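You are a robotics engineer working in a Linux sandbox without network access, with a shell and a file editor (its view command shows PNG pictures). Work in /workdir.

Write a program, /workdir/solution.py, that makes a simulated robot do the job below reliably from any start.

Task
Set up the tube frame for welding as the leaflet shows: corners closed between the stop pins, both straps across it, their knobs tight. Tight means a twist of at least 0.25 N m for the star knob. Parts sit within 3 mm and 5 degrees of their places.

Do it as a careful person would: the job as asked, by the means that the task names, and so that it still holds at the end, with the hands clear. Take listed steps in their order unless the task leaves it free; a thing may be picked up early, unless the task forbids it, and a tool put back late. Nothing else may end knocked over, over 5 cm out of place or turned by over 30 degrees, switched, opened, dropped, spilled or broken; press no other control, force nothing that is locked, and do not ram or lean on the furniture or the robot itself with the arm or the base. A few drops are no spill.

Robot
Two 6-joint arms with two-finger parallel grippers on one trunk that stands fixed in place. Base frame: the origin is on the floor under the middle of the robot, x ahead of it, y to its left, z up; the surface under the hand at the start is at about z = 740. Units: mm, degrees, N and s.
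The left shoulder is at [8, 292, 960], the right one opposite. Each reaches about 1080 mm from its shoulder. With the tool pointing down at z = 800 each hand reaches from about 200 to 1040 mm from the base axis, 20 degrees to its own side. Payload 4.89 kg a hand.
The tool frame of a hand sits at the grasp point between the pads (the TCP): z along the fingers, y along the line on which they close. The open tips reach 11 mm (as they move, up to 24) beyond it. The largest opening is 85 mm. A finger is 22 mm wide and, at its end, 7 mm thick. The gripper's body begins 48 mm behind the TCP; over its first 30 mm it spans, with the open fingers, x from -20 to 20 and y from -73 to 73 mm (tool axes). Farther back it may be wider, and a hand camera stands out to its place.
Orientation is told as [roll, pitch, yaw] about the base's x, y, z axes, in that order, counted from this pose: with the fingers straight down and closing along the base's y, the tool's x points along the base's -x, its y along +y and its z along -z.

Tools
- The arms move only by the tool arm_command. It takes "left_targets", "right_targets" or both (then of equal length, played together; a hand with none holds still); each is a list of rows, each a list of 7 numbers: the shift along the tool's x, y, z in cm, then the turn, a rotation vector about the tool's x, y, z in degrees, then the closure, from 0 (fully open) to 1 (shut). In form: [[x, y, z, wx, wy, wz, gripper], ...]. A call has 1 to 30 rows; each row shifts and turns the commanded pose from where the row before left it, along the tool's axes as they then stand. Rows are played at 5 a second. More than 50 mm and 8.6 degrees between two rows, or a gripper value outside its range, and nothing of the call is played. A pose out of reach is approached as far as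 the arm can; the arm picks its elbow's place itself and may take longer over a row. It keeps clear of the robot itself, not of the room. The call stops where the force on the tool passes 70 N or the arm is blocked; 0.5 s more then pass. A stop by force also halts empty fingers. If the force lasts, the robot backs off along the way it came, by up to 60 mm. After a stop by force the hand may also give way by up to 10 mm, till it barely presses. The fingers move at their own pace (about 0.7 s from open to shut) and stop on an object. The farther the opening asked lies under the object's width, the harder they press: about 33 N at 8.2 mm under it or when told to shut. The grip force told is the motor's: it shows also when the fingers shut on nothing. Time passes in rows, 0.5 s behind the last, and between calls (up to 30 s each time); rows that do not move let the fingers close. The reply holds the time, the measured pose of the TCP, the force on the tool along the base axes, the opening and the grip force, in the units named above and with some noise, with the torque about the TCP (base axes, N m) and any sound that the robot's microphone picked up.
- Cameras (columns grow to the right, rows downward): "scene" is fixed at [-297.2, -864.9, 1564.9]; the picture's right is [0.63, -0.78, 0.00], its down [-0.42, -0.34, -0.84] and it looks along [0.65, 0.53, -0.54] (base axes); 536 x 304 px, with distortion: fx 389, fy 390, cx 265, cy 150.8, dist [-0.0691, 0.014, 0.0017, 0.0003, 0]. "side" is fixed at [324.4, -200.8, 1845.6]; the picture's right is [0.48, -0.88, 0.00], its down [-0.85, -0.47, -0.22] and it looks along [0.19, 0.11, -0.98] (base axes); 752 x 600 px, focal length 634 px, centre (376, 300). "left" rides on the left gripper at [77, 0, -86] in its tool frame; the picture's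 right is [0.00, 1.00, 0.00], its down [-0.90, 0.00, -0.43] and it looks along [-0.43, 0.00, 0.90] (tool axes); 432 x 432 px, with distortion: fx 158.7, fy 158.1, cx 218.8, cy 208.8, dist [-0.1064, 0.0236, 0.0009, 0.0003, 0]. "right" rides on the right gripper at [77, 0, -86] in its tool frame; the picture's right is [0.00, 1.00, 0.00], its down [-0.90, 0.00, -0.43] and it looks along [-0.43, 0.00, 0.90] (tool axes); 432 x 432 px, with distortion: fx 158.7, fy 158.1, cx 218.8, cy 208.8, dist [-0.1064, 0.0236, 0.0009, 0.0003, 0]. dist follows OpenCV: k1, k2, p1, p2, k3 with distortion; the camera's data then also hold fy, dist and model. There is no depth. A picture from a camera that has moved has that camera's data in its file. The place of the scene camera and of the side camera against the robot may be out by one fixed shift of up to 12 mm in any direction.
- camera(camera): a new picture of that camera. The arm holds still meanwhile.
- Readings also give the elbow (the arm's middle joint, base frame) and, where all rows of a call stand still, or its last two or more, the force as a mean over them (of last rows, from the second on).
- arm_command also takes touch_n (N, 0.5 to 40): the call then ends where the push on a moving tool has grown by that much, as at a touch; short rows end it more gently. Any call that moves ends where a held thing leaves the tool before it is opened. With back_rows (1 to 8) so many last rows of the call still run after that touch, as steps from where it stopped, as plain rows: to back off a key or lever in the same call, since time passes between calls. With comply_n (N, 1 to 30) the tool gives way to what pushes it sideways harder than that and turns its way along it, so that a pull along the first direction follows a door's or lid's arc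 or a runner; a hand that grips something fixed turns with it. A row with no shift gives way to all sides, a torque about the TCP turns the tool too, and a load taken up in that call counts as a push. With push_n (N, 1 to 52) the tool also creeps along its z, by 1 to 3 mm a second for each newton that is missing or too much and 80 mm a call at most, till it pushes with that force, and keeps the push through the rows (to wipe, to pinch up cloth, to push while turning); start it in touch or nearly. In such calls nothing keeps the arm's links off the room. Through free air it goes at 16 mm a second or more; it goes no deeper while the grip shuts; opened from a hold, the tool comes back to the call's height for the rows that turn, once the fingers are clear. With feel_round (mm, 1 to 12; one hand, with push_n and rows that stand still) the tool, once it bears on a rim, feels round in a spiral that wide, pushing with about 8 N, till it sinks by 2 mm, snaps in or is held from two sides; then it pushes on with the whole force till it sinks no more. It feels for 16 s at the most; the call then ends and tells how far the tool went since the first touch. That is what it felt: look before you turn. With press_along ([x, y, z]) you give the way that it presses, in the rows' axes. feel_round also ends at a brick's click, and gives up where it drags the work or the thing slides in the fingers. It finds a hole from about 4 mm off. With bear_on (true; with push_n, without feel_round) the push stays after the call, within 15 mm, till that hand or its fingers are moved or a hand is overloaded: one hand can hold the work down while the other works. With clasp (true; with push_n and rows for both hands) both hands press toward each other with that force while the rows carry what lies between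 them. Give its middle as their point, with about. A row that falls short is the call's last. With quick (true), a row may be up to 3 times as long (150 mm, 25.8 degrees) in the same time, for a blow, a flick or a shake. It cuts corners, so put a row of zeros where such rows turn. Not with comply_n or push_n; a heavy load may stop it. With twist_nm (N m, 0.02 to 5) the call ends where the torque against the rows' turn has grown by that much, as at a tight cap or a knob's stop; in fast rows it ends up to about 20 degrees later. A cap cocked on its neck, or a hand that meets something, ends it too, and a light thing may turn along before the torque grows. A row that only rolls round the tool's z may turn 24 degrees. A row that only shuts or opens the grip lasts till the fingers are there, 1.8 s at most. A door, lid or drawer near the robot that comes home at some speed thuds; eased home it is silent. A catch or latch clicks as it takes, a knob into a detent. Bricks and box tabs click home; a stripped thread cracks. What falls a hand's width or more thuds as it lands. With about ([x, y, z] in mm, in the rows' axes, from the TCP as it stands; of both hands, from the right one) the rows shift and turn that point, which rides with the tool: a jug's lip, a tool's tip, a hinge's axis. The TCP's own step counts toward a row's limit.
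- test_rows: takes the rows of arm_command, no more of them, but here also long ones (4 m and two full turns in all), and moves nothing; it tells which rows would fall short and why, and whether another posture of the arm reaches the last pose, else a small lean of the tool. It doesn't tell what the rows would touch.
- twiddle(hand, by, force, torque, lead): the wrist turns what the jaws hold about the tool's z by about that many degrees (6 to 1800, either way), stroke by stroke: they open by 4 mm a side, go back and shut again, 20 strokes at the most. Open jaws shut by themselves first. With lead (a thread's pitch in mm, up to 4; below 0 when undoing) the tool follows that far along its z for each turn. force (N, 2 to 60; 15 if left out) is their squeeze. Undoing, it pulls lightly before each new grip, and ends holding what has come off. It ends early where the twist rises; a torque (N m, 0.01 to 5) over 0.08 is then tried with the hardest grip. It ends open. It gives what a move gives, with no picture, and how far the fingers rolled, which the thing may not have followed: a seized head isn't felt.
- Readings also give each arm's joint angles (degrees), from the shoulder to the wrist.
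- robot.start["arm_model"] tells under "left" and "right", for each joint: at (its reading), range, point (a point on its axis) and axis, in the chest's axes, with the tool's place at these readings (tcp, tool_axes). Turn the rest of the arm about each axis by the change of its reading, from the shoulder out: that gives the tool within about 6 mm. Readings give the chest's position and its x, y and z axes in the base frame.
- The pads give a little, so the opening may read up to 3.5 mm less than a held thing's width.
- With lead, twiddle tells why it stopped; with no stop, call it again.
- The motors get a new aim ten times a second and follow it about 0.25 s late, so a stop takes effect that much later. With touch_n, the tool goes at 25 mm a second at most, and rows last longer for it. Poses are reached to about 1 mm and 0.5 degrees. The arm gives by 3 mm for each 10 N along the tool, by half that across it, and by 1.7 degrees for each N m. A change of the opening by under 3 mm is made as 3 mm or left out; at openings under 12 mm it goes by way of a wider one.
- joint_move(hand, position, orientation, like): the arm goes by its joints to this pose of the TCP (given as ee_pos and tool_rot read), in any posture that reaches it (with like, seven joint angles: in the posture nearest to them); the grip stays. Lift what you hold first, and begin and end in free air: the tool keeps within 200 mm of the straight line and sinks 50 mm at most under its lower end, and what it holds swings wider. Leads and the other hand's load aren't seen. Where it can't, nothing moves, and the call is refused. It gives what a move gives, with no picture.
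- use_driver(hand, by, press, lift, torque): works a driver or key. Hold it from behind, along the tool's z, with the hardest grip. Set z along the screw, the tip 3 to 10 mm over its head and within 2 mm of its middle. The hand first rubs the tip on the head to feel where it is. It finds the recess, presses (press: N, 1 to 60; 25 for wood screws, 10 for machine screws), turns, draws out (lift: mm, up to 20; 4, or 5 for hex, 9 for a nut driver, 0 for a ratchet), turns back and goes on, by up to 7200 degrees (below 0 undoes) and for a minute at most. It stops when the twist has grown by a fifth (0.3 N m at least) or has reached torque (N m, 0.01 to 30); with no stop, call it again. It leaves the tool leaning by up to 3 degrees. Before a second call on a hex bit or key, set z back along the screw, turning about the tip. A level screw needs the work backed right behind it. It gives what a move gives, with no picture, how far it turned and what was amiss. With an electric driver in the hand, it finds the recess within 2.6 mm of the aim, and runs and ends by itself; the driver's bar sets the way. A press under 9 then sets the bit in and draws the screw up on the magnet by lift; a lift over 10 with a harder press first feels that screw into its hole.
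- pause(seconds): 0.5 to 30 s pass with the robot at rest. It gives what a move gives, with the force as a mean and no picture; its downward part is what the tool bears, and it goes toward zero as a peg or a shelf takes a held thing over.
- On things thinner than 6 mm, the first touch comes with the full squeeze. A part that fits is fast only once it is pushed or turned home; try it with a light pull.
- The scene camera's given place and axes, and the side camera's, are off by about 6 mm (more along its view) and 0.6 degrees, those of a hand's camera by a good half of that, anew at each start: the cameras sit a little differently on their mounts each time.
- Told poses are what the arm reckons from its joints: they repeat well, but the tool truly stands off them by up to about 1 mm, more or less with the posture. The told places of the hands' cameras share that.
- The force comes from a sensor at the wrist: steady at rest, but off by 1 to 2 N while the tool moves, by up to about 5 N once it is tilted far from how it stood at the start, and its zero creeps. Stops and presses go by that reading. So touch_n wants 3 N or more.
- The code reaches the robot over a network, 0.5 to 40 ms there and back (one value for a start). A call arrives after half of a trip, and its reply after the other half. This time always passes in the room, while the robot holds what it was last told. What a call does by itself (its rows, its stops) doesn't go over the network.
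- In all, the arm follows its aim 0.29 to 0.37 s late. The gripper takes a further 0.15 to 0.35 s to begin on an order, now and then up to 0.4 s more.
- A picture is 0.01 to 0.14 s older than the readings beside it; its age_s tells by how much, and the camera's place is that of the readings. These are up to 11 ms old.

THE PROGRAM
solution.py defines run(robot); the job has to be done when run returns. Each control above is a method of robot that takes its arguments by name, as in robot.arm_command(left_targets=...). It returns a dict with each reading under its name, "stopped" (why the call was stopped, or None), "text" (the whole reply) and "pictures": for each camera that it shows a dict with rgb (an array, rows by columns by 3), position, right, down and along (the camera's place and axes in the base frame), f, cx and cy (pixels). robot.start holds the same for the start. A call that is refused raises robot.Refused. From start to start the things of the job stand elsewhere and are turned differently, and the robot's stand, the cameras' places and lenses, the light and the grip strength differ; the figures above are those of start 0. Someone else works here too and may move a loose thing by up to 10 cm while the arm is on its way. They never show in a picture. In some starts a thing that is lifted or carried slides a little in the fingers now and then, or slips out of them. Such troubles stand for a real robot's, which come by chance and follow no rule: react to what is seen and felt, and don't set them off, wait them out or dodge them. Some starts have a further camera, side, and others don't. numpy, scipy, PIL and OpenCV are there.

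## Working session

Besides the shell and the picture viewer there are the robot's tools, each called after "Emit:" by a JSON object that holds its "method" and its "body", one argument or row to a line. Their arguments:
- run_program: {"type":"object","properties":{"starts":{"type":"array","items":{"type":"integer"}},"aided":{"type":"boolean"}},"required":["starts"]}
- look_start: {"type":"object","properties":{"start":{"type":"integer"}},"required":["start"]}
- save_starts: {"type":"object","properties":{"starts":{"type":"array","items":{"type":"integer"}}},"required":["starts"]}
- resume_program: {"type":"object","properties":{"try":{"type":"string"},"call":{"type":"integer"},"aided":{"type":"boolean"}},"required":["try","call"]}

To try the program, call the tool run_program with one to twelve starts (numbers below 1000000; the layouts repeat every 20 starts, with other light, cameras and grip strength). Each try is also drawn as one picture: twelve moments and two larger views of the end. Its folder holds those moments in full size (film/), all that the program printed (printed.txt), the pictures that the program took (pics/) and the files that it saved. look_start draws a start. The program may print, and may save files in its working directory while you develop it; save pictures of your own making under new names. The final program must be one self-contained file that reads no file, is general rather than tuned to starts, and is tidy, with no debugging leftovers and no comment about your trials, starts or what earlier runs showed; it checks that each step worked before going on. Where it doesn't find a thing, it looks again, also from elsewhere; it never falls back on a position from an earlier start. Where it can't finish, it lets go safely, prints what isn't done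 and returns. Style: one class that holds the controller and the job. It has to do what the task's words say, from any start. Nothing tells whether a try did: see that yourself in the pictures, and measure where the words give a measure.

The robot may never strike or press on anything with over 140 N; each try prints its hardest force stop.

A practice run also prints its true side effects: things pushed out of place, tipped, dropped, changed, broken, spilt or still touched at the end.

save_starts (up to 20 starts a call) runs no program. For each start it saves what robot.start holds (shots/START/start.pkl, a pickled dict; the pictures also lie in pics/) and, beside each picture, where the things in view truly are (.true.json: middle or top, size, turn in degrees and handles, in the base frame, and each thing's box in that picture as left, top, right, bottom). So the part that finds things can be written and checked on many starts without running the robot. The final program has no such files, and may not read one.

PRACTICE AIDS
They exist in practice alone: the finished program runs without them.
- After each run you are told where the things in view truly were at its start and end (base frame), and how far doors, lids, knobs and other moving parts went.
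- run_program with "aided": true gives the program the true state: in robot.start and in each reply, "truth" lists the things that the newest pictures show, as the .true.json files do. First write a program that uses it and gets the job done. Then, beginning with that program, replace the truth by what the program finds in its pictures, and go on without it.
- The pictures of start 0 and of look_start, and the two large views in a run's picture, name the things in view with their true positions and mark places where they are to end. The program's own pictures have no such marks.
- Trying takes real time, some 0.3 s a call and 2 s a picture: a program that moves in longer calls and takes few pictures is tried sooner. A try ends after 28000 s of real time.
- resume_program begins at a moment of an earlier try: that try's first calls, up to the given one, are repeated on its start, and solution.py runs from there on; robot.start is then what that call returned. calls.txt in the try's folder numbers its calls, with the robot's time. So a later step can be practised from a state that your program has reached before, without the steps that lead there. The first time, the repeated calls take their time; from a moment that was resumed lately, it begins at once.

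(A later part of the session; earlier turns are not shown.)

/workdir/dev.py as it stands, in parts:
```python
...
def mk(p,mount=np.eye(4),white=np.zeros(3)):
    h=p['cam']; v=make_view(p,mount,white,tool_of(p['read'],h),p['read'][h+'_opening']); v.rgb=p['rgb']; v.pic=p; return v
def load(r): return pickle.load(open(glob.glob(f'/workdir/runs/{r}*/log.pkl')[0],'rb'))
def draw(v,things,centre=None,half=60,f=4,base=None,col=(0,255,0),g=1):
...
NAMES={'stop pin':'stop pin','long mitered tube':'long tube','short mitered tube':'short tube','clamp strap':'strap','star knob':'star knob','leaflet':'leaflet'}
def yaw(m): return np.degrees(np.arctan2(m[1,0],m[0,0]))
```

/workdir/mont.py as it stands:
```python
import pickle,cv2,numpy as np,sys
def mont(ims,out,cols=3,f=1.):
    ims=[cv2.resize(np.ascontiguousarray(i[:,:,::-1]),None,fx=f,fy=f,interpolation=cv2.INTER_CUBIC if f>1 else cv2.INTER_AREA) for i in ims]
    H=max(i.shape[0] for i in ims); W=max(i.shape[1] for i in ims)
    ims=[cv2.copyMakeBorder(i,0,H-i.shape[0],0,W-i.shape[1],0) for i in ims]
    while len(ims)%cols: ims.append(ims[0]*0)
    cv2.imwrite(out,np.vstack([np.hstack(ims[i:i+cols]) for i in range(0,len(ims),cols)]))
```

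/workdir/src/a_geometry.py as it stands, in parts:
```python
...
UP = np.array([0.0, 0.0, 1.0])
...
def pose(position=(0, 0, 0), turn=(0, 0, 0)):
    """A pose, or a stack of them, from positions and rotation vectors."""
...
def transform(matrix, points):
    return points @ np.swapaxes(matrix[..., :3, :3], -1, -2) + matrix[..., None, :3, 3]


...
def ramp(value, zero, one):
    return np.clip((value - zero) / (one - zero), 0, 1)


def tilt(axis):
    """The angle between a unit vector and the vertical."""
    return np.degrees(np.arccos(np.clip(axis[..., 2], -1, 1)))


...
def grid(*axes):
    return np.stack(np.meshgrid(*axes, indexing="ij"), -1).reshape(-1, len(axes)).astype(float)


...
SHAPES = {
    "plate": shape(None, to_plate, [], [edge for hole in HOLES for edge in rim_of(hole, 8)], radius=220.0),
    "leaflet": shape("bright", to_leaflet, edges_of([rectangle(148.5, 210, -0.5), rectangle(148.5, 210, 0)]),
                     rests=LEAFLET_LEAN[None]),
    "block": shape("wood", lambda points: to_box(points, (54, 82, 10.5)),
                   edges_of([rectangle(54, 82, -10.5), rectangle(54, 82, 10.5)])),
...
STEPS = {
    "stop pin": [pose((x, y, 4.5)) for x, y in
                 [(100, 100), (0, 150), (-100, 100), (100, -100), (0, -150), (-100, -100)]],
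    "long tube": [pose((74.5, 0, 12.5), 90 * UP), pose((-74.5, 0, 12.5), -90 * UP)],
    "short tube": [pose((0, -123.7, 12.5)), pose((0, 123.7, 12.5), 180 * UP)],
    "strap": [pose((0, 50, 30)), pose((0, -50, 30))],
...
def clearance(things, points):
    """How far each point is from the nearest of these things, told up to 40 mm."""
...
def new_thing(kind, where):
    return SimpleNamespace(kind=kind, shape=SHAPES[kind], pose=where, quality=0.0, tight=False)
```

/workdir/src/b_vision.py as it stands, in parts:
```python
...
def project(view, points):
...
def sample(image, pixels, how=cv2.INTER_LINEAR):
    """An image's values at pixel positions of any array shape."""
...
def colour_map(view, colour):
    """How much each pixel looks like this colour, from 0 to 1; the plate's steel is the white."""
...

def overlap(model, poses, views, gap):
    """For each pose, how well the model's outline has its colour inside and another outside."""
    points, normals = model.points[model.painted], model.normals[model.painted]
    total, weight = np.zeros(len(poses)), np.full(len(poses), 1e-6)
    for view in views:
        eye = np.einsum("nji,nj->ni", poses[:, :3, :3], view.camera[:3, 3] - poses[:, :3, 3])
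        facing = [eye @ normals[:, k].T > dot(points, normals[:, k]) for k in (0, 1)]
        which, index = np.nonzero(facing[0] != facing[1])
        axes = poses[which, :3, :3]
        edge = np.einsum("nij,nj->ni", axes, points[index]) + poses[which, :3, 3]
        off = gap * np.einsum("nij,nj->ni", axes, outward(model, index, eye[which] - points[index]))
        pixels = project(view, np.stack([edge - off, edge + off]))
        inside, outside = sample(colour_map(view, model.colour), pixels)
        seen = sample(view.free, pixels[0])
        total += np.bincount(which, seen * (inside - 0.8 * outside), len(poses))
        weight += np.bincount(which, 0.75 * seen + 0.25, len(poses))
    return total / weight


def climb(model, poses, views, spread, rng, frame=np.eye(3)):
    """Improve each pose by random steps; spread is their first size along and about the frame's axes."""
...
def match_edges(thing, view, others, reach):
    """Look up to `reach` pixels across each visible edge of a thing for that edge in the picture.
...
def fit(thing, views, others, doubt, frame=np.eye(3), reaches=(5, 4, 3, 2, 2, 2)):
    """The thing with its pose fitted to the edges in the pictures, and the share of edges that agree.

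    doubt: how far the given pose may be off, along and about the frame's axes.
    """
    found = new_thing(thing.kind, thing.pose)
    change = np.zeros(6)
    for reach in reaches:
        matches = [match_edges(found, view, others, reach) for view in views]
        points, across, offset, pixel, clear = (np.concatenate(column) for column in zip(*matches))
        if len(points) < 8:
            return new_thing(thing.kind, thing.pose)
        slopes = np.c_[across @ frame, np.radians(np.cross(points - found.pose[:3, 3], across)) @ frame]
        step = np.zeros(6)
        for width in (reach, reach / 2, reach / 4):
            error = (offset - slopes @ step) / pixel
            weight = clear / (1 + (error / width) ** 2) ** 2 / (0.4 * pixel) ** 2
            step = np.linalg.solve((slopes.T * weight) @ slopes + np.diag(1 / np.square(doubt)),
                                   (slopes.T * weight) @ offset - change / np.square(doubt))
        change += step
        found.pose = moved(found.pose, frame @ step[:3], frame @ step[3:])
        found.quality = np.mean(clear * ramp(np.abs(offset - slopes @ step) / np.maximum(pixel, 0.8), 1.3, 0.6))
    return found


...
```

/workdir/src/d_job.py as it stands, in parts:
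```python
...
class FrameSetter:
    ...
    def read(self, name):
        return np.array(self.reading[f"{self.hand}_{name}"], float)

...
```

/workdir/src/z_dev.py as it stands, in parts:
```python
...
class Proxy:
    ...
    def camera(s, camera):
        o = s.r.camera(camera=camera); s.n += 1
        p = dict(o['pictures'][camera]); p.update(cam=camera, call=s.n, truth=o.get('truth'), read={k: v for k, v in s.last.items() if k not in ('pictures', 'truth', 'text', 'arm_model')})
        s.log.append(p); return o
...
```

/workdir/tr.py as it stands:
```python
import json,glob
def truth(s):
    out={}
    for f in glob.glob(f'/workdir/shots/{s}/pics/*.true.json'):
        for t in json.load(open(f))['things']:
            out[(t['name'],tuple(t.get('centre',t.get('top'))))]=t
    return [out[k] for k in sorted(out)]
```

Emit:
{"method": "run_program", "body": {
  "starts": [1,2,3,4,6,7,8,9,11,12,14,18],
  "aided": true
}}

```text
start 1: the program ran to its end; ended at 66 s after 45 calls; force stops 0; side effects: none; picture: runs/008_start1/film.png
truly, at the start (base frame, mm): stop pin middle [625.0, -282.0, 766.0], turned -90.0 degrees; stop pin middle [625.0, -340.0, 766.0], turned -90.0 degrees; stop pin middle [625.0, -398.0, 766.0], turned -90.0 degrees; stop pin middle [685.0, -282.0, 766.0], turned -90.0 degrees; stop pin middle [685.0, -340.0, 766.0], turned -90.0 degrees; stop pin middle [685.0, -398.0, 766.0], turned -90.0 degrees; long mitered tube middle [717.0, 171.0, 752.0], turned -7.0 degrees; short mitered tube middle [666.0, 309.0, 752.0], turned 178.0 degrees; long mitered tube middle [760.0, 246.0, 752.0], turned -5.0 degrees; short mitered tube middle [876.0, 354.0, 752.0], turned -173.0 degrees; clamp strap middle [758.0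, -334.0, 745.0], turned -84.0 degrees; clamp strap middle [818.0, -348.0, 745.0], turned -93.0 degrees; star knob middle [934.0, -272.0, 751.0], turned -62.0 degrees; star knob middle [902.0, -372.0, 751.0], turned -73.0 degrees
truly, at the end (base frame, mm): stop pin middle [625.0, -282.0, 766.0], turned -90.0 degrees; stop pin middle [625.0, -340.0, 766.0], turned -90.0 degrees; stop pin middle [625.0, -398.0, 766.0], turned -90.0 degrees; stop pin middle [685.0, -282.0, 766.0], turned -90.0 degrees; stop pin middle [685.0, -340.0, 766.0], turned -90.0 degrees; stop pin middle [685.0, -398.0, 766.0], turned -90.0 degrees; long mitered tube middle [717.0, 171.0, 752.0], turned -7.0 degrees; short mitered tube middle [666.0, 309.0, 752.0], turned 178.0 degrees; long mitered tube middle [760.0, 246.0, 752.0], turned -5.0 degrees; short mitered tube middle [876.0, 354.0, 752.0], turned -173.0 degrees; clamp strap middle [758.0, -334.0, 745.0], turned -84.0 degrees; clamp strap middle [818.0, -348.0, 745.0], turned -93.0 degrees; star knob middle [934.0, -272.0, 751.0], turned -62.0 degrees; star knob middle [902.0, -372.0, 751.0], turned -73.0 degrees
left [-0.8   1.83  0.55] [-0.02 -0.1   0.07] [765.26 -40.07 772.13] [0.   0.   0.07] 0.06429487708004444
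right [ 1.81 -1.57 -0.89] [ 0.07  0.06 -0.19] [764.72 -40.26 771.47] [ 0.    0.   -0.01] 0.05630381451592825

start 2: the program ran to its end; ended at 62 s after 45 calls; force stops 0; side effects: none; picture: runs/008_start2/film.png
truly, at the start (base frame, mm): stop pin middle [475.0, -232.0, 766.0], turned -90.0 degrees; stop pin middle [475.0, -290.0, 766.0], turned -90.0 degrees; stop pin middle [475.0, -348.0, 766.0], turned -90.0 degrees; stop pin middle [535.0, -232.0, 766.0], turned -90.0 degrees; stop pin middle [535.0, -290.0, 766.0], turned -90.0 degrees; stop pin middle [535.0, -348.0, 766.0], turned -90.0 degrees; long mitered tube middle [538.0, 234.0, 752.0], turned 6.0 degrees; short mitered tube middle [585.0, 358.0, 752.0], turned 178.0 degrees; long mitered tube middle [629.0, 305.0, 752.0], turned 2.0 degrees; short mitered tube middle [475.0, 494.0, 752.0], turned -52.0 degrees; clamp strap middle [612.0, -313.0, 745.0], turned -88.0 degrees; clamp strap middle [677.0, -327.0, 745.0], turned -90.0 degrees; star knob middle [815.0, -175.0, 751.0], turned -79.0 degrees; star knob middle [848.0, -297.0, 751.0], turned -11.0 degrees; leaflet middle [904.0, 85.0, 873.0], turned -84.0 degrees
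truly, at the end (base frame, mm): stop pin middle [475.0, -232.0, 766.0], turned -90.0 degrees; stop pin middle [475.0, -290.0, 766.0], turned -90.0 degrees; stop pin middle [475.0, -348.0, 766.0], turned -90.0 degrees; stop pin middle [535.0, -232.0, 766.0], turned -90.0 degrees; stop pin middle [535.0, -290.0, 766.0], turned -90.0 degrees; stop pin middle [535.0, -348.0, 766.0], turned -90.0 degrees; long mitered tube middle [538.0, 234.0, 752.0], turned 6.0 degrees; short mitered tube middle [585.0, 358.0, 752.0], turned 178.0 degrees; long mitered tube middle [629.0, 305.0, 752.0], turned 2.0 degrees; short mitered tube middle [475.0, 494.0, 752.0], turned -52.0 degrees; clamp strap middle [612.0, -313.0, 745.0], turned -88.0 degrees; clamp strap middle [677.0, -327.0, 745.0], turned -90.0 degrees; star knob middle [815.0, -175.0, 751.0], turned -79.0 degrees; star knob middle [848.0, -297.0, 751.0], turned -11.0 degrees
left [-0.02 -3.07 -4.07] [0.13 0.11 0.37] [614.81   9.74 771.75] [0.   0.   0.09] 0.07391763426947762
right [3.56 1.86 2.34] [-0.11  0.29  0.4 ] [614.41  10.26 772.3 ] [0.   0.   0.01] 0.05566784542065761

start 3: the program ran to its end; ended at 62 s after 45 calls; force stops 0; side effects: none; picture: runs/008_start3/film.png
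truly, at the start (base frame, mm): stop pin middle [525.0, -282.0, 766.0], turned -90.0 degrees; stop pin middle [525.0, -340.0, 766.0], turned -90.0 degrees; stop pin middle [525.0, -398.0, 766.0], turned -90.0 degrees; stop pin middle [585.0, -282.0, 766.0], turned -90.0 degrees; stop pin middle [585.0, -340.0, 766.0], turned -90.0 degrees; stop pin middle [585.0, -398.0, 766.0], turned -90.0 degrees; long mitered tube middle [675.0, 178.0, 752.0], turned -6.0 degrees; short mitered tube middle [644.0, 319.0, 752.0], turned -178.0 degrees; long mitered tube middle [614.0, 268.0, 752.0], turned 0.0 degrees; short mitered tube middle [547.0, 382.0, 752.0], turned 173.0 degrees; clamp strap middle [650.0, -385.0, 745.0], turned -97.0 degrees; clamp strap middle [704.0, -348.0, 745.0], turned -92.0 degrees; star knob middle [819.0, -296.0, 751.0], turned -64.0 degrees; star knob middle [786.0, -374.0, 751.0], turned -56.0 degrees
truly, at the end (base frame, mm): stop pin middle [525.0, -282.0, 766.0], turned -90.0 degrees; stop pin middle [525.0, -340.0, 766.0], turned -90.0 degrees; stop pin middle [525.0, -398.0, 766.0], turned -90.0 degrees; stop pin middle [585.0, -282.0, 766.0], turned -90.0 degrees; stop pin middle [585.0, -340.0, 766.0], turned -90.0 degrees; stop pin middle [585.0, -398.0, 766.0], turned -90.0 degrees; long mitered tube middle [675.0, 178.0, 752.0], turned -6.0 degrees; short mitered tube middle [644.0, 319.0, 752.0], turned -178.0 degrees; long mitered tube middle [614.0, 268.0, 752.0], turned 0.0 degrees; short mitered tube middle [547.0, 382.0, 752.0], turned 173.0 degrees; clamp strap middle [650.0, -385.0, 745.0], turned -97.0 degrees; clamp strap middle [704.0, -348.0, 745.0], turned -92.0 degrees; star knob middle [819.0, -296.0, 751.0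], turned -64.0 degrees; star knob middle [786.0, -374.0, 751.0], turned -56.0 degrees
left [-0.76  0.16  4.72] [ 0.08 -0.42  0.07] [664.26 -39.29 771.71] [ 0.    0.   -0.14] 0.06812041459808427
right [ 2.17 -2.86 -4.51] [ 0.25 -0.3  -0.35] [664.26 -39.68 771.6 ] [0.   0.   0.04] 0.076198475712971

start 4: the program ran to its end; ended at 61 s after 45 calls; force stops 0; side effects: none; picture: runs/008_start4/film.png
truly, at the start (base frame, mm): stop pin middle [525.0, -382.0, 766.0], turned -90.0 degrees; stop pin middle [525.0, -440.0, 766.0], turned -90.0 degrees; stop pin middle [525.0, -498.0, 766.0], turned -90.0 degrees; stop pin middle [585.0, -382.0, 766.0], turned -90.0 degrees; stop pin middle [585.0, -440.0, 766.0], turned -90.0 degrees; stop pin middle [585.0, -498.0, 766.0], turned -90.0 degrees; long mitered tube middle [685.0, 69.0, 752.0], turned -11.0 degrees; short mitered tube middle [570.0, 221.0, 752.0], turned 167.0 degrees; long mitered tube middle [583.0, 153.0, 752.0], turned 0.0 degrees; short mitered tube middle [691.0, 353.0, 752.0], turned 160.0 degrees; clamp strap middle [657.0, -453.0, 745.0], turned -92.0 degrees; clamp strap middle [712.0, -458.0, 745.0], turned -95.0 degrees; star knob middle [791.0, -350.0, 751.0], turned 154.0 degrees; star knob middle [805.0, -459.0, 751.0], turned -62.0 degrees
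truly, at the end (base frame, mm): stop pin middle [525.0, -382.0, 766.0], turned -90.0 degrees; stop pin middle [525.0, -440.0, 766.0], turned -90.0 degrees; stop pin middle [525.0, -498.0, 766.0], turned -90.0 degrees; stop pin middle [585.0, -382.0, 766.0], turned -90.0 degrees; stop pin middle [585.0, -440.0, 766.0], turned -90.0 degrees; stop pin middle [585.0, -498.0, 766.0], turned -90.0 degrees; long mitered tube middle [685.0, 69.0, 752.0], turned -11.0 degrees; short mitered tube middle [570.0, 221.0, 752.0], turned 167.0 degrees; long mitered tube middle [583.0, 153.0, 752.0], turned 0.0 degrees; short mitered tube middle [691.0, 353.0, 752.0], turned 160.0 degrees; clamp strap middle [657.0, -453.0, 745.0], turned -92.0 degrees; clamp strap middle [712.0, -458.0, 745.0], turned -95.0 degrees; star knob middle [791.0, -350.0, 751.0], turned 154.0 degrees; star knob middle [805.0, -459.0, 751.0], turned -62.0 degrees
left [ 3.47 -0.09  6.71] [ 0.11 -0.03 -0.08] [ 665.62 -139.93  771.33] [0.   0.   0.05] 0.05874760630894116
right [ 3.17 -0.52  1.05] [-0.25  0.17 -0.11] [ 665.2  -139.21  772.07] [0.   0.   0.01] 0.07659677983757263

start 6: the program ran to its end; ended at 63 s after 45 calls; force stops 0; side effects: none; picture: runs/008_start6/film.png
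truly, at the start (base frame, mm): stop pin middle [525.0, -282.0, 766.0], turned -90.0 degrees; stop pin middle [525.0, -340.0, 766.0], turned -90.0 degrees; stop pin middle [525.0, -398.0, 766.0], turned -90.0 degrees; stop pin middle [585.0, -282.0, 766.0], turned -90.0 degrees; stop pin middle [585.0, -340.0, 766.0], turned -90.0 degrees; stop pin middle [585.0, -398.0, 766.0], turned -90.0 degrees; long mitered tube middle [684.0, 187.0, 752.0], turned 6.0 degrees; short mitered tube middle [600.0, 310.0, 752.0], turned -180.0 degrees; long mitered tube middle [598.0, 259.0, 752.0], turned 2.0 degrees; short mitered tube middle [563.0, 436.0, 752.0], turned 68.0 degrees; clamp strap middle [665.0, -294.0, 745.0], turned -99.0 degrees; clamp strap middle [728.0, -360.0, 745.0], turned -90.0 degrees; star knob middle [803.0, -305.0, 751.0], turned 105.0 degrees; star knob middle [903.0, -318.0, 751.0], turned -8.0 degrees
truly, at the end (base frame, mm): stop pin middle [525.0, -282.0, 766.0], turned -90.0 degrees; stop pin middle [525.0, -340.0, 766.0], turned -90.0 degrees; stop pin middle [525.0, -398.0, 766.0], turned -90.0 degrees; stop pin middle [585.0, -282.0, 766.0], turned -90.0 degrees; stop pin middle [585.0, -340.0, 766.0], turned -90.0 degrees; stop pin middle [585.0, -398.0, 766.0], turned -90.0 degrees; long mitered tube middle [684.0, 187.0, 752.0], turned 6.0 degrees; short mitered tube middle [600.0, 310.0, 752.0], turned -180.0 degrees; long mitered tube middle [598.0, 259.0, 752.0], turned 2.0 degrees; short mitered tube middle [563.0, 436.0, 752.0], turned 68.0 degrees; clamp strap middle [665.0, -294.0, 745.0], turned -99.0 degrees; clamp strap middle [728.0, -360.0, 745.0], turned -90.0 degrees; star knob middle [803.0, -305.0, 751.0], turned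 105.0 degrees; star knob middle [903.0, -318.0, 751.0], turned -8.0 degrees
left [ 5.1  -0.3  -3.06] [0.22 0.05 0.15] [664.83 -40.51 771.37] [ 0.    0.   -0.14] 0.06229112543537951
right [-1.41  0.49 -2.05] [0.02 0.32 0.22] [665.02 -40.17 771.82] [0.   0.   0.03] 0.05199268352568254

start 7: the program ran to its end; ended at 63 s after 45 calls; force stops 0; side effects: none; picture: runs/008_start7/film.png
truly, at the start (base frame, mm): stop pin middle [575.0, -282.0, 766.0], turned -90.0 degrees; stop pin middle [575.0, -340.0, 766.0], turned -90.0 degrees; stop pin middle [575.0, -398.0, 766.0], turned -90.0 degrees; stop pin middle [635.0, -282.0, 766.0], turned -90.0 degrees; stop pin middle [635.0, -340.0, 766.0], turned -90.0 degrees; stop pin middle [635.0, -398.0, 766.0], turned -90.0 degrees; long mitered tube middle [727.0, 180.0, 752.0], turned -1.0 degrees; short mitered tube middle [693.0, 335.0, 752.0], turned 176.0 degrees; long mitered tube middle [756.0, 262.0, 752.0], turned -1.0 degrees; short mitered tube middle [655.0, 450.0, 752.0], turned -43.0 degrees; clamp strap middle [730.0, -374.0, 745.0], turned -88.0 degrees; clamp strap middle [775.0, -340.0, 745.0], turned -90.0 degrees; star knob middle [933.0, -238.0, 751.0], turned -46.0 degrees; star knob middle [864.0, -357.0, 751.0], turned 90.0 degrees
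truly, at the end (base frame, mm): stop pin middle [575.0, -282.0, 766.0], turned -90.0 degrees; stop pin middle [575.0, -340.0, 766.0], turned -90.0 degrees; stop pin middle [575.0, -398.0, 766.0], turned -90.0 degrees; stop pin middle [635.0, -282.0, 766.0], turned -90.0 degrees; stop pin middle [635.0, -340.0, 766.0], turned -90.0 degrees; stop pin middle [635.0, -398.0, 766.0], turned -90.0 degrees; long mitered tube middle [727.0, 180.0, 752.0], turned -1.0 degrees; short mitered tube middle [693.0, 335.0, 752.0], turned 176.0 degrees; long mitered tube middle [756.0, 262.0, 752.0], turned -1.0 degrees; short mitered tube middle [655.0, 450.0, 752.0], turned -43.0 degrees; clamp strap middle [730.0, -374.0, 745.0], turned -88.0 degrees; clamp strap middle [775.0, -340.0, 745.0], turned -90.0 degrees; star knob middle [933.0, -238.0, 751.0], turned -46.0 degrees; star knob middle [864.0, -357.0, 751.0], turned 90.0 degrees
left [0.91 2.07 1.33] [ 0.09 -0.14 -0.25] [715.47 -39.68 772.16] [0.   0.   0.03] 0.0736770865054126
right [ 1.3   1.68 -6.07] [ 0.01 -0.    0.09] [714.64 -40.28 771.67] [0.   0.   0.17] 0.07024480042954906

start 8: the program ran to its end; ended at 63 s after 45 calls; force stops 0; side effects: none; picture: runs/008_start8/film.png
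truly, at the start (base frame, mm): stop pin middle [575.0, -232.0, 766.0], turned -90.0 degrees; stop pin middle [575.0, -290.0, 766.0], turned -90.0 degrees; stop pin middle [575.0, -348.0, 766.0], turned -90.0 degrees; stop pin middle [635.0, -232.0, 766.0], turned -90.0 degrees; stop pin middle [635.0, -290.0, 766.0], turned -90.0 degrees; stop pin middle [635.0, -348.0, 766.0], turned -90.0 degrees; long mitered tube middle [672.0, 214.0, 752.0], turned 4.0 degrees; short mitered tube middle [644.0, 350.0, 752.0], turned 171.0 degrees; long mitered tube middle [738.0, 278.0, 752.0], turned 3.0 degrees; short mitered tube middle [702.0, 467.0, 752.0], turned 13.0 degrees; clamp strap middle [728.0, -269.0, 745.0], turned -87.0 degrees; clamp strap middle [778.0, -326.0, 745.0], turned -88.0 degrees; star knob middle [877.0, -246.0, 751.0], turned -99.0 degrees; star knob middle [845.0, -352.0, 751.0], turned -64.0 degrees
truly, at the end (base frame, mm): stop pin middle [575.0, -232.0, 766.0], turned -90.0 degrees; stop pin middle [575.0, -290.0, 766.0], turned -90.0 degrees; stop pin middle [575.0, -348.0, 766.0], turned -90.0 degrees; stop pin middle [635.0, -232.0, 766.0], turned -90.0 degrees; stop pin middle [635.0, -290.0, 766.0], turned -90.0 degrees; stop pin middle [635.0, -348.0, 766.0], turned -90.0 degrees; long mitered tube middle [672.0, 214.0, 752.0], turned 4.0 degrees; short mitered tube middle [644.0, 350.0, 752.0], turned 171.0 degrees; long mitered tube middle [738.0, 278.0, 752.0], turned 3.0 degrees; short mitered tube middle [702.0, 467.0, 752.0], turned 13.0 degrees; clamp strap middle [728.0, -269.0, 745.0], turned -87.0 degrees; clamp strap middle [778.0, -326.0, 745.0], turned -88.0 degrees; star knob middle [877.0, -246.0, 751.0], turned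 -99.0 degrees; star knob middle [845.0, -352.0, 751.0], turned -64.0 degrees
left [ 2.65 -2.24  5.53] [-0.15 -0.16  0.1 ] [715.08   9.88 772.42] [ 0.    0.   -0.01] 0.056269139456588846
right [  4.31  -2.25 -11.84] [ 0.   -0.21  0.51] [715.12  10.11 771.54] [ 0.    0.   -0.07] 0.04699053193120051

start 9: the program ran to its end; ended at 62 s after 45 calls; force stops 0; side effects: none; picture: runs/008_start9/film.png
truly, at the start (base frame, mm): stop pin middle [525.0, -232.0, 766.0], turned -90.0 degrees; stop pin middle [525.0, -290.0, 766.0], turned -90.0 degrees; stop pin middle [525.0, -348.0, 766.0], turned -90.0 degrees; stop pin middle [585.0, -232.0, 766.0], turned -90.0 degrees; stop pin middle [585.0, -290.0, 766.0], turned -90.0 degrees; stop pin middle [585.0, -348.0, 766.0], turned -90.0 degrees; long mitered tube middle [591.0, 222.0, 752.0], turned -9.0 degrees; short mitered tube middle [675.0, 395.0, 752.0], turned -179.0 degrees; long mitered tube middle [597.0, 317.0, 752.0], turned 1.0 degrees; short mitered tube middle [577.0, 460.0, 752.0], turned -3.0 degrees; clamp strap middle [656.0, -321.0, 745.0], turned -79.0 degrees; clamp strap middle [728.0, -244.0, 745.0], turned -92.0 degrees; star knob middle [804.0, -244.0, 751.0], turned -75.0 degrees; star knob middle [910.0, -238.0, 751.0], turned -36.0 degrees
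truly, at the end (base frame, mm): stop pin middle [525.0, -232.0, 766.0], turned -90.0 degrees; stop pin middle [525.0, -290.0, 766.0], turned -90.0 degrees; stop pin middle [525.0, -348.0, 766.0], turned -90.0 degrees; stop pin middle [585.0, -232.0, 766.0], turned -90.0 degrees; stop pin middle [585.0, -290.0, 766.0], turned -90.0 degrees; stop pin middle [585.0, -348.0, 766.0], turned -90.0 degrees; long mitered tube middle [591.0, 222.0, 752.0], turned -9.0 degrees; short mitered tube middle [675.0, 395.0, 752.0], turned -179.0 degrees; long mitered tube middle [597.0, 317.0, 752.0], turned 1.0 degrees; short mitered tube middle [577.0, 460.0, 752.0], turned -3.0 degrees; clamp strap middle [656.0, -321.0, 745.0], turned -79.0 degrees; clamp strap middle [728.0, -244.0, 745.0], turned -92.0 degrees; star knob middle [804.0, -244.0, 751.0], turned -75.0 degrees; star knob middle [910.0, -238.0, 751.0], turned -36.0 degrees
left [ 3.84 -4.04 -2.58] [ 0.28  0.11 -0.05] [664.93  10.06 772.31] [ 0.    0.   -0.04] 0.05932618111543775
right [-1.28  2.5  -0.77] [-0.01 -0.08  0.28] [664.89  10.19 772.59] [ 0.    0.   -0.02] 0.05639157332458922

start 11: the program ran to its end; ended at 62 s after 45 calls; force stops 0; side effects: none; picture: runs/008_start11/film.png
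truly, at the start (base frame, mm): stop pin middle [575.0, -382.0, 766.0], turned -90.0 degrees; stop pin middle [575.0, -440.0, 766.0], turned -90.0 degrees; stop pin middle [575.0, -498.0, 766.0], turned -90.0 degrees; stop pin middle [635.0, -382.0, 766.0], turned -90.0 degrees; stop pin middle [635.0, -440.0, 766.0], turned -90.0 degrees; stop pin middle [635.0, -498.0, 766.0], turned -90.0 degrees; long mitered tube middle [658.0, 72.0, 752.0], turned -3.0 degrees; short mitered tube middle [646.0, 211.0, 752.0], turned -170.0 degrees; long mitered tube middle [737.0, 141.0, 752.0], turned 0.0 degrees; short mitered tube middle [609.0, 314.0, 752.0], turned 18.0 degrees; clamp strap middle [721.0, -428.0, 745.0], turned -98.0 degrees; clamp strap middle [784.0, -441.0, 745.0], turned -96.0 degrees; star knob middle [848.0, -371.0, 751.0], turned -102.0 degrees; star knob middle [853.0, -461.0, 751.0], turned 162.0 degrees
truly, at the end (base frame, mm): stop pin middle [575.0, -382.0, 766.0], turned -90.0 degrees; stop pin middle [575.0, -440.0, 766.0], turned -90.0 degrees; stop pin middle [575.0, -498.0, 766.0], turned -90.0 degrees; stop pin middle [635.0, -382.0, 766.0], turned -90.0 degrees; stop pin middle [635.0, -440.0, 766.0], turned -90.0 degrees; stop pin middle [635.0, -498.0, 766.0], turned -90.0 degrees; long mitered tube middle [658.0, 72.0, 752.0], turned -3.0 degrees; short mitered tube middle [646.0, 211.0, 752.0], turned -170.0 degrees; long mitered tube middle [737.0, 141.0, 752.0], turned 0.0 degrees; short mitered tube middle [609.0, 314.0, 752.0], turned 18.0 degrees; clamp strap middle [721.0, -428.0, 745.0], turned -98.0 degrees; clamp strap middle [784.0, -441.0, 745.0], turned -96.0 degrees; star knob middle [848.0, -371.0, 751.0],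 turned -102.0 degrees; star knob middle [853.0, -461.0, 751.0], turned 162.0 degrees
left [ 0.47 -1.16  0.19] [-0.07 -0.13  0.12] [ 714.97 -140.17  772.  ] [0.   0.   0.03] 0.05350252589059323
right [ 0.63  0.28 -2.31] [0.19 0.2  0.32] [ 715.21 -140.05  772.24] [0.   0.   0.04] 0.06396833601087337

start 12: the program ran to its end; ended at 61 s after 45 calls; force stops 0; side effects: none; picture: runs/008_start12/film.png
truly, at the start (base frame, mm): stop pin middle [525.0, -332.0, 766.0], turned -90.0 degrees; stop pin middle [525.0, -390.0, 766.0], turned -90.0 degrees; stop pin middle [525.0, -448.0, 766.0], turned -90.0 degrees; stop pin middle [585.0, -332.0, 766.0], turned -90.0 degrees; stop pin middle [585.0, -390.0, 766.0], turned -90.0 degrees; stop pin middle [585.0, -448.0, 766.0], turned -90.0 degrees; long mitered tube middle [647.0, 124.0, 752.0], turned 3.0 degrees; short mitered tube middle [590.0, 268.0, 752.0], turned -178.0 degrees; long mitered tube middle [674.0, 192.0, 752.0], turned 8.0 degrees; short mitered tube middle [566.0, 364.0, 752.0], turned -5.0 degrees; clamp strap middle [662.0, -347.0, 745.0], turned -78.0 degrees; clamp strap middle [735.0, -381.0, 745.0], turned -85.0 degrees; star knob middle [805.0, -316.0, 751.0], turned -124.0 degrees; star knob middle [823.0, -439.0, 751.0], turned 25.0 degrees
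truly, at the end (base frame, mm): stop pin middle [525.0, -332.0, 766.0], turned -90.0 degrees; stop pin middle [525.0, -390.0, 766.0], turned -90.0 degrees; stop pin middle [525.0, -448.0, 766.0], turned -90.0 degrees; stop pin middle [585.0, -332.0, 766.0], turned -90.0 degrees; stop pin middle [585.0, -390.0, 766.0], turned -90.0 degrees; stop pin middle [585.0, -448.0, 766.0], turned -90.0 degrees; long mitered tube middle [647.0, 124.0, 752.0], turned 3.0 degrees; short mitered tube middle [590.0, 268.0, 752.0], turned -178.0 degrees; long mitered tube middle [674.0, 192.0, 752.0], turned 8.0 degrees; short mitered tube middle [566.0, 364.0, 752.0], turned -5.0 degrees; clamp strap middle [662.0, -347.0, 745.0], turned -78.0 degrees; clamp strap middle [735.0, -381.0, 745.0], turned -85.0 degrees; star knob middle [805.0, -316.0, 751.0], turned -124.0 degrees; star knob middle [823.0, -439.0, 751.0], turned 25.0 degrees
left [ 1.49  2.11 -0.94] [-0.08 -0.2  -0.01] [665.26 -89.34 772.85] [0.   0.   0.07] 0.059244256745870416
right [ 1.79 -0.89 -8.12] [ 0.24 -0.09  0.16] [664.44 -90.31 771.14] [0.   0.   0.17] 0.10953096241053117

start 14: the program ran to its end; ended at 64 s after 45 calls; force stops 0; side effects: none; picture: runs/008_start14/film.png
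truly, at the start (base frame, mm): stop pin middle [575.0, -182.0, 766.0], turned -90.0 degrees; stop pin middle [575.0, -240.0, 766.0], turned -90.0 degrees; stop pin middle [575.0, -298.0, 766.0], turned -90.0 degrees; stop pin middle [635.0, -182.0, 766.0], turned -90.0 degrees; stop pin middle [635.0, -240.0, 766.0], turned -90.0 degrees; stop pin middle [635.0, -298.0, 766.0], turned -90.0 degrees; long mitered tube middle [682.0, 263.0, 752.0], turned 5.0 degrees; short mitered tube middle [711.0, 413.0, 752.0], turned 179.0 degrees; long mitered tube middle [726.0, 367.0, 752.0], turned 1.0 degrees; short mitered tube middle [619.0, 544.0, 752.0], turned 51.0 degrees; clamp strap middle [701.0, -232.0, 745.0], turned -99.0 degrees; clamp strap middle [764.0, -225.0, 745.0], turned -92.0 degrees; star knob middle [844.0, -153.0, 751.0], turned -74.0 degrees; star knob middle [886.0, -255.0, 751.0], turned 8.0 degrees
truly, at the end (base frame, mm): stop pin middle [575.0, -182.0, 766.0], turned -90.0 degrees; stop pin middle [575.0, -240.0, 766.0], turned -90.0 degrees; stop pin middle [575.0, -298.0, 766.0], turned -90.0 degrees; stop pin middle [635.0, -182.0, 766.0], turned -90.0 degrees; stop pin middle [635.0, -240.0, 766.0], turned -90.0 degrees; stop pin middle [635.0, -298.0, 766.0], turned -90.0 degrees; long mitered tube middle [682.0, 263.0, 752.0], turned 5.0 degrees; short mitered tube middle [711.0, 413.0, 752.0], turned 179.0 degrees; long mitered tube middle [726.0, 367.0, 752.0], turned 1.0 degrees; short mitered tube middle [619.0, 544.0, 752.0], turned 51.0 degrees; clamp strap middle [701.0, -232.0, 745.0], turned -99.0 degrees; clamp strap middle [764.0, -225.0, 745.0], turned -92.0 degrees; star knob middle [844.0, -153.0, 751.0], turned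 -74.0 degrees; star knob middle [886.0, -255.0, 751.0], turned 8.0 degrees
left [ 2.13 -0.7   1.  ] [ 0.25 -0.25  0.46] [714.67  60.19 771.86] [ 0.    0.   -0.14] 0.044657762510937005
right [ 1.71 -1.64  2.09] [-0.12 -0.12  0.05] [714.85  59.86 771.84] [ 0.    0.   -0.05] 0.050591264451668394

start 18: the program ran to its end; ended at 64 s after 45 calls; force stops 0; side effects: none; picture: runs/008_start18/film.png
truly, at the start (base frame, mm): stop pin middle [625.0, -182.0, 766.0], turned -90.0 degrees; stop pin middle [625.0, -240.0, 766.0], turned -90.0 degrees; stop pin middle [625.0, -298.0, 766.0], turned -90.0 degrees; stop pin middle [685.0, -182.0, 766.0], turned -90.0 degrees; stop pin middle [685.0, -240.0, 766.0], turned -90.0 degrees; stop pin middle [685.0, -298.0, 766.0], turned -90.0 degrees; long mitered tube middle [780.0, 268.0, 752.0], turned 6.0 degrees; short mitered tube middle [667.0, 421.0, 752.0], turned -179.0 degrees; long mitered tube middle [781.0, 330.0, 752.0], turned 1.0 degrees; short mitered tube middle [678.0, 556.0, 752.0], turned 99.0 degrees; clamp strap middle [763.0, -214.0, 745.0], turned -81.0 degrees; clamp strap middle [829.0, -223.0, 745.0], turned -83.0 degrees; star knob middle [891.0, -191.0, 751.0], turned -88.0 degrees; star knob middle [939.0, -287.0, 751.0], turned 122.0 degrees
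truly, at the end (base frame, mm): stop pin middle [625.0, -182.0, 766.0], turned -90.0 degrees; stop pin middle [625.0, -240.0, 766.0], turned -90.0 degrees; stop pin middle [625.0, -298.0, 766.0], turned -90.0 degrees; stop pin middle [685.0, -182.0, 766.0], turned -90.0 degrees; stop pin middle [685.0, -240.0, 766.0], turned -90.0 degrees; stop pin middle [685.0, -298.0, 766.0], turned -90.0 degrees; long mitered tube middle [780.0, 268.0, 752.0], turned 6.0 degrees; short mitered tube middle [667.0, 421.0, 752.0], turned -179.0 degrees; long mitered tube middle [781.0, 330.0, 752.0], turned 1.0 degrees; short mitered tube middle [678.0, 556.0, 752.0], turned 99.0 degrees; clamp strap middle [763.0, -214.0, 745.0], turned -81.0 degrees; clamp strap middle [829.0, -223.0, 745.0], turned -83.0 degrees; star knob middle [891.0, -191.0, 751.0], turned -88.0 degrees; star knob middle [939.0, -287.0, 751.0], turned 122.0 degrees
left [-1.08  1.3   1.18] [ 0.32 -0.12  0.04] [765.21  59.84 771.97] [ 0.    0.   -0.05] 0.04952114203646829
right [0.26 1.62 2.67] [-0.12  0.14  0.21] [764.91  60.03 771.88] [ 0.    0.   -0.09] 0.07045195034724827
```

```bash
cd /workdir && cat >> dev.py <<'E'
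def views_of(r):
    d=glob.glob(f'/workdir/runs/{r}')[0]; L=pickle.load(open(d+'/log.pkl','rb')); M,W,pl=pickle.load(open(d+'/cal.pkl','rb'))
    return [mk(p,M[p['cam']],W[p['cam']]) for p in L],pl
E
cat > t5.py <<'E'
from dev import *
ims=[]
def g(*a): return (np.stack(a,-1)*255).astype(np.uint8)[:300]
for s in (1,4,12,18):
    V,pl=views_of(f'008_start{s}'); V=V[-20:]
    a,b,c=V[8],V[19],V[6]
    ims+=[a.rgb[:300],g(colour_map(a,'red'),colour_map(a,'yellow'),colour_map(a,'blue')),b.rgb[:300],g(colour_map(b,'red'),colour_map(b,'yellow'),colour_map(b,'dark'))]
mont(ims,'v/a.png',4)
E
python t5.py
```

```text
(no output)
```

View /workdir/v/a.png

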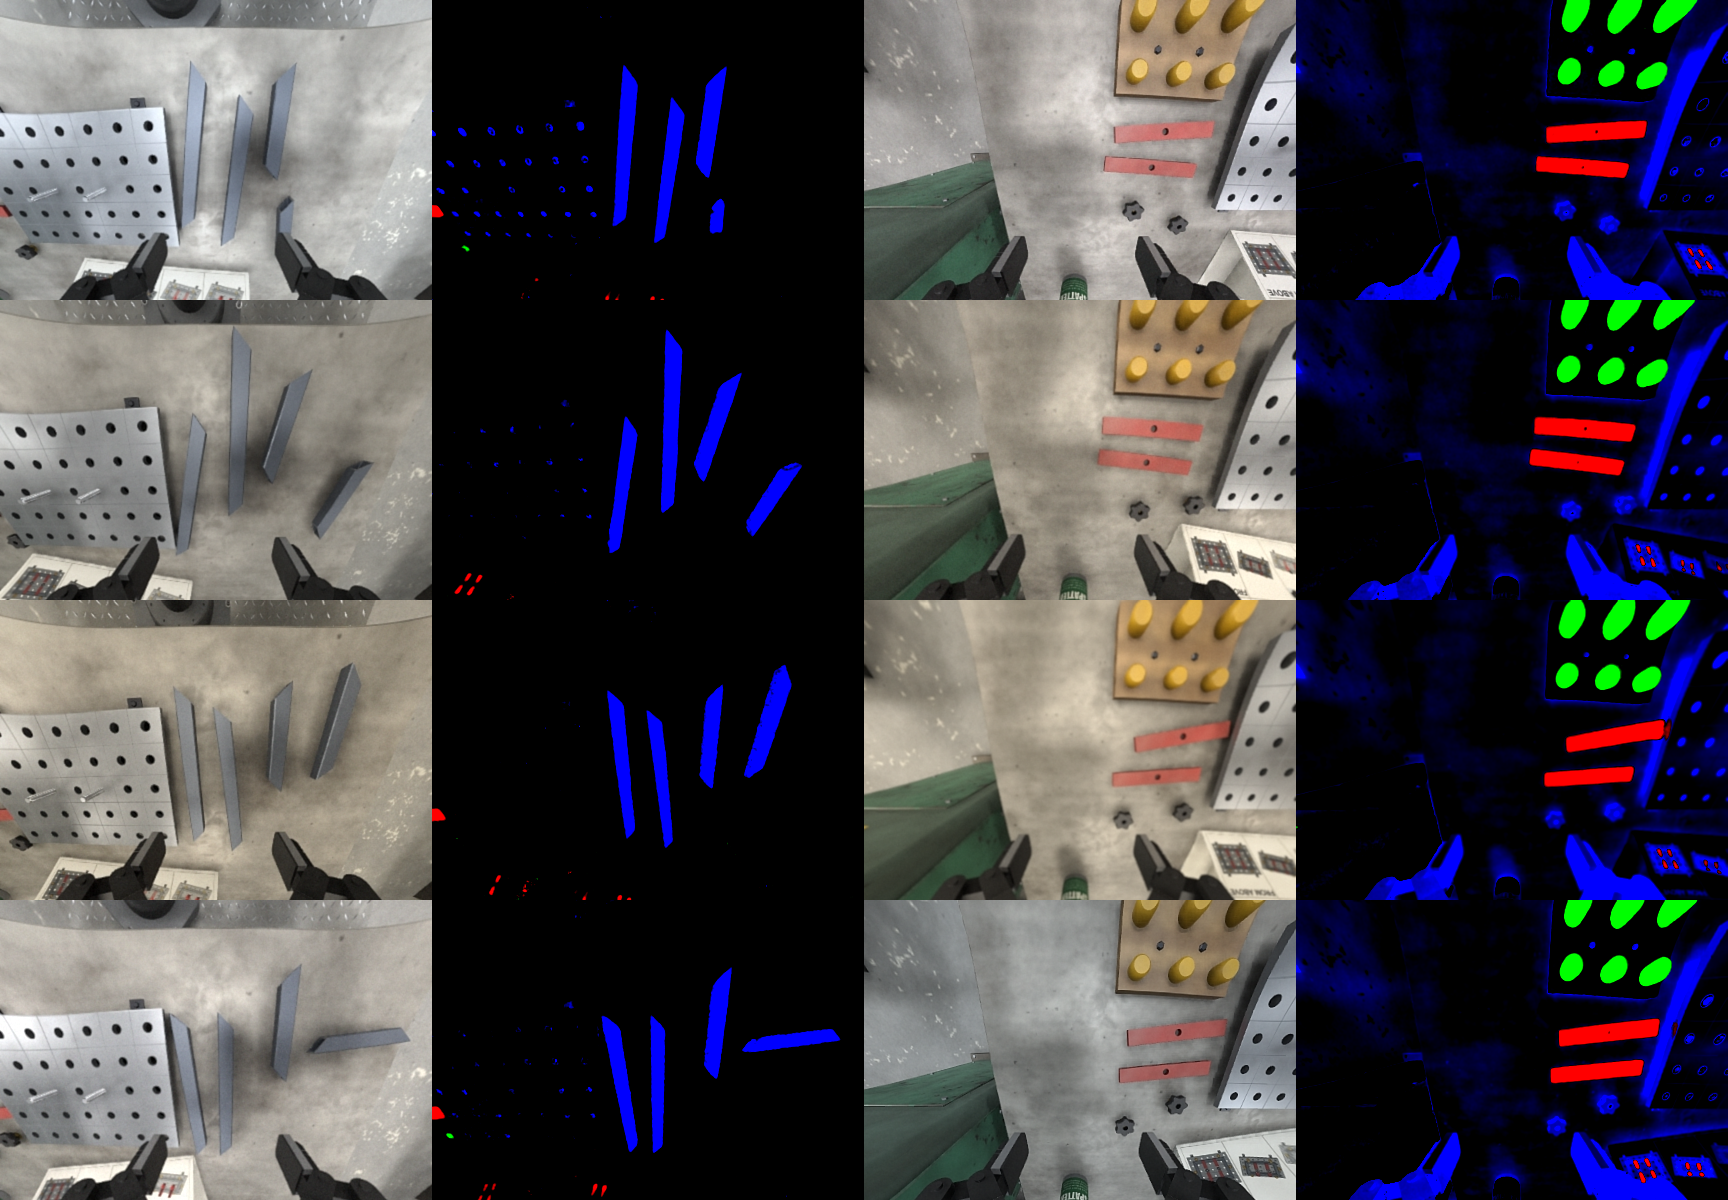

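```bash
cd /workdir && python - <<'E'
s=open('src/b_vision.py').read()
s=s.replace('''        seen = sample(view.free, pixels[0])
        total += np.bincount(which, seen * (inside - 0.8 * outside), len(poses))
        weight += np.bincount(which, 0.75 * seen + 0.25, len(poses))
''','''        seen, near = sample(view.free, pixels[0]), nearness(view, poses[:, :3, 3])
        total += near * np.bincount(which, seen * (inside - 0.8 * outside), len(poses))
        weight += near * np.bincount(which, 0.85 * seen + 0.15, len(poses))
''')
s=s.replace('''def overlap(''','''def nearness(view, points):
    return ramp(norm(points - view.camera[:3, 3], axis=-1), 650, 250) ** 2


def overlap(''')
s=s.replace('''        found.quality = np.mean(clear * ramp(np.abs(offset - slopes @ step) / np.maximum(pixel, 0.8), 1.3, 0.6))
    return found
''','''    agree = clear * ramp(np.abs(offset - slopes @ step) / np.maximum(pixel, 0.8), 1.5, 0.7)
    shares = (across @ found.pose[:3, :3]) ** 2 + 1 / len(points)
    found.quality = min(agree @ shares / shares.sum(0))
    return found


def search(kind, views, others, places, rng):
    """The thing of this kind, among these places and apart from the others, that fits the pictures best."""
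    model = SHAPES[kind]
    total, weight = 0, 0.2
    for view in views:
        pixels = project(view, places)
        seen = sample(view.free, pixels) * nearness(view, places)
        total, weight = total + seen * sample(colour_map(view, model.colour), pixels), weight + seen
    likely = np.argsort(-total / weight)[:15000]
    chance = (total / weight)[likely] ** 4 * (clearance(others, places[likely]) > 4) + 1e-12
    count = 2500
    poses = pose(places[rng.choice(likely, count, p=chance / chance.sum())], rng.uniform(0, 360, (count, 1)) * UP)
    poses = poses @ model.rests[rng.integers(len(model.rests), size=count) * rng.integers(2, size=count)]
    score = overlap(model, poses, views, 5)
    for keep, spread in ((14, (9, 9, 6, 2, 2, 12)), (4, (4, 4, 4, 10, 10, 10))):
        poses, score = climb(model, poses[np.argsort(-score)[:keep]], views, spread, rng)
    found = [fit(new_thing(kind, where), views, others, (5, 5, 5, 10, 10, 10)) for where in poses]
    for t, v in zip(found, score): t.score = v
    return max(found, key=lambda thing: thing.quality)
''')
s=s.replace('''    for view in views:
        eye = np.einsum''','''    for view in (view for view in views if nearness(view, poses[:, :3, 3]).max() > 0.1):
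        eye = np.einsum''')
open('src/b_vision.py','w').write(s)
E
cat > t6.py <<'E'
from dev import *
rng=np.random.default_rng(0)
res={}
for s in map(int,sys.argv[1:]):
    V,pl=views_of(f'008_start{s}'); V=V[-20:]; V=V[6:10]+V[16:20]
    things=[new_thing('plate',pl)]; T=truth(s)
    places=transform(pl,grid(np.arange(-240,400,7),np.arange(-560,660,7),np.arange(-26,60,8)))
    for kind,goals in [('block',[0]),*STEPS.items()]:
        for _ in goals:
            t0=time.time(); t=search(kind,V,things,places,rng); things.append(t)
            c=[x for x in T if NAMES[x['name']]==kind]
            if c:
                x=min(c,key=lambda x:norm(t.pose[:3,3]-x['centre']))
                print(s,kind,t.pose[:3,3]-x['centre'],'yaw %.1f %.0f tilt %.1f q %.2f sc %.2f t %.1f'%(yaw(t.pose),x['yaw'],tilt(t.pose[:3,2]),t.quality,t.score,time.time()-t0))
            else: print(s,kind,t.pose[:3,3]-pl[:3,3],yaw(t.pose).round(1),t.quality.round(2),t.score.round(2))
    res[s]=[(t.kind,t.pose) for t in things]
pickle.dump(res,open('res.pkl','wb'))
E
python t6.py 1 12
```

```text
1 block [-109.74 -299.88  -20.79] 0.0 0.93 0.63
1 stop pin [-0.44 -0.17 -1.18] yaw 167.0 -90 tilt 0.7 q 0.91 sc 0.83 t 1.5
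1 stop pin [-0.44 -0.04 -0.64] yaw -114.3 -90 tilt 1.1 q 0.93 sc 0.83 t 1.3
1 stop pin [-0.38 -0.02 -0.39] yaw 74.6 -90 tilt 1.0 q 0.98 sc 0.82 t 1.3
1 stop pin [ 0.07  0.75 12.2 ] yaw 111.3 -90 tilt 176.5 q 0.76 sc 0.82 t 1.2
1 stop pin [-0.47 -0.18 -0.41] yaw -102.8 -90 tilt 1.4 q 0.92 sc 0.81 t 1.2
1 stop pin [ 1.55 -1.41 14.2 ] yaw -109.8 -90 tilt 173.3 q 0.73 sc 0.77 t 1.2
1 long tube [-0.53 -0.79 -0.37] yaw -5.2 -5 tilt 0.8 q 0.66 sc 0.47 t 1.7
1 long tube [-0.52 -0.8  -0.38] yaw 174.8 -5 tilt 179.2 q 0.66 sc 0.55 t 2.1
1 short tube [-0.52  0.1   0.68] yaw -172.8 -173 tilt 1.4 q 0.61 sc 0.53 t 1.4
1 short tube [ 43.94 -59.34  -0.29] yaw 174.4 178 tilt 179.6 q 0.47 sc 0.61 t 1.8
1 strap [ 0.38  0.11 -0.16] yaw -84.4 -84 tilt 1.6 q 0.98 sc 0.91 t 1.4
1 strap [ 0.37  0.1  -0.18] yaw 95.6 -84 tilt 1.7 q 0.98 sc 0.90 t 1.4
1 star knob [-0.75 -0.29  0.07] yaw -73.9 -73 tilt 0.2 q 0.87 sc 0.49 t 2.8
1 star knob [-0.22 -0.82 -0.02] yaw -123.2 -62 tilt 1.7 q 0.85 sc 0.47 t 3.7
12 block [-110.16 -300.15  -19.85] -179.9 0.87 0.66
12 stop pin [-0.86 -0.36  0.16] yaw 2.9 -90 tilt 0.6 q 0.92 sc 0.83 t 1.4
12 stop pin [-0.7  -0.39  0.78] yaw -161.1 -90 tilt 1.0 q 0.88 sc 0.85 t 1.2
12 stop pin [-1.4  -0.34 -0.31] yaw 117.1 -90 tilt 1.4 q 0.83 sc 0.76 t 1.5
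12 stop pin [-1.1  -0.23  0.46] yaw -34.0 -90 tilt 1.7 q 0.93 sc 0.81 t 1.3
12 stop pin [-0.86 -1.36 12.3 ] yaw 169.4 -90 tilt 175.7 q 0.59 sc 0.83 t 1.5
12 stop pin [-2.2   1.43 -1.01] yaw -124.1 -90 tilt 6.0 q 0.81 sc 0.78 t 1.5
12 long tube [0.08 1.83 0.47] yaw 7.6 8 tilt 4.2 q 0.43 sc 0.45 t 1.7
12 long tube [-157.77  179.43   -2.38] yaw 172.8 8 tilt 174.7 q 0.52 sc 0.44 t 2.0
12 short tube [-0.48  3.94  2.13] yaw -177.8 -178 tilt 17.3 q 0.56 sc 0.56 t 1.7
12 short tube [ 101.49 -141.47   -1.16] yaw 2.8 -178 tilt 1.5 q 0.35 sc 0.50 t 2.0
12 strap [-1.24  0.23 -0.43] yaw 94.8 -85 tilt 2.0 q 0.90 sc 0.80 t 1.7
12 strap [-0.91 -0.4  -0.32] yaw -78.4 -78 tilt 1.1 q 0.87 sc 0.80 t 1.8
12 star knob [-0.97  0.71 -0.56] yaw 84.1 25 tilt 0.6 q 0.78 sc 0.43 t 3.2
12 star knob [-0.93 -0.29 -0.62] yaw 175.1 -124 tilt 1.5 q 0.77 sc 0.40 t 3.1
```

```bash
cd /workdir && cat >> dev.py <<'E'
def drawm(v,t,others=(),half=60,f=4,reach=2,g=1):
    im=draw(v,[],t.pose[:3,3],half,f,g=g); c=np.clip(np.round(project(v,t.pose[:3,3])).astype(int),half,432-half); o=c-half
    P,A,off,px,cl=match_edges(t,v,list(others),reach)
    for p,a,d,x,k in zip(P,A,off,px,cl):
        u=np.round(((project(v,p)-o+.5)*f-.5)).astype(int).tolist(); w=np.round(((project(v,p+a*d)-o+.5)*f-.5)).astype(int).tolist()
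        cv2.circle(im,u,1,(0,255,0) if k>.5 else (255,0,0),-1)
        if k>.5: cv2.line(im,u,w,(255,255,0) if abs(d/x)>.8 else (0,255,0),1)
    return im
def true_thing(x):
    k=NAMES[x['name']]; return new_thing(k,pose((*x['centre'][:2],np.mean(x['foot_top_z'])),x['yaw']*UP))
E
cat > t7.py <<'E'
from dev import *
C=pickle.load(open('cal.pkl','rb')); L=load('005'); ims=[]
def vw(p): m,w,_=C['004',p['cam']]; return mk(p,m,w)
T=[true_thing(x) for x in truth(5) if x['name']!='leaflet']
def near(kind,v): return min((t for t in T if t.kind==kind),key=lambda t:norm(t.pose[:3,3]-v.pic['read'][v.pic['cam']+'_ee_pos']))
L3=load('003')
for p,kind,half,f in [(L3[15],'short tube',120,2),(L3[14],'long tube',80,3),(L[35],'long tube',120,2),(L[0],'stop pin',30,8),(L[60],'star knob',30,8),(L[55],'strap',120,2)]:
    v=vw(p); t=near(kind,v); o=[x for x in T if x is not t]; r=fit(t,[v],o,(3,3,.3,.3,.3,3)); print(kind,r.pose[:3,3]-t.pose[:3,3],yaw(r.pose)-yaw(t.pose),r.quality)
    ims.append(drawm(v,r,o,half,f))
mont(ims,'v/a.png',3)
E
python t7.py
```

```text
short tube [ 0.2  -0.35 -0.23] 0.34808827523863783 0.9590183714454905
long tube [ 0.05 -0.94  0.06] -0.11438576741730966 0.8320644677267653
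long tube [ 0.02 -0.65 -0.09] -0.015624972964245032 0.9999999999999997
stop pin [-0.28 -0.36 -0.04] -0.4111921182603169 0.6613992648516647
star knob [-0.51  0.81  0.29] 0.9860941796569165 0.8217814451565447
strap [ 0.03 -0.87 -0.02] 0.1234584137163921 0.9873282599664259
```

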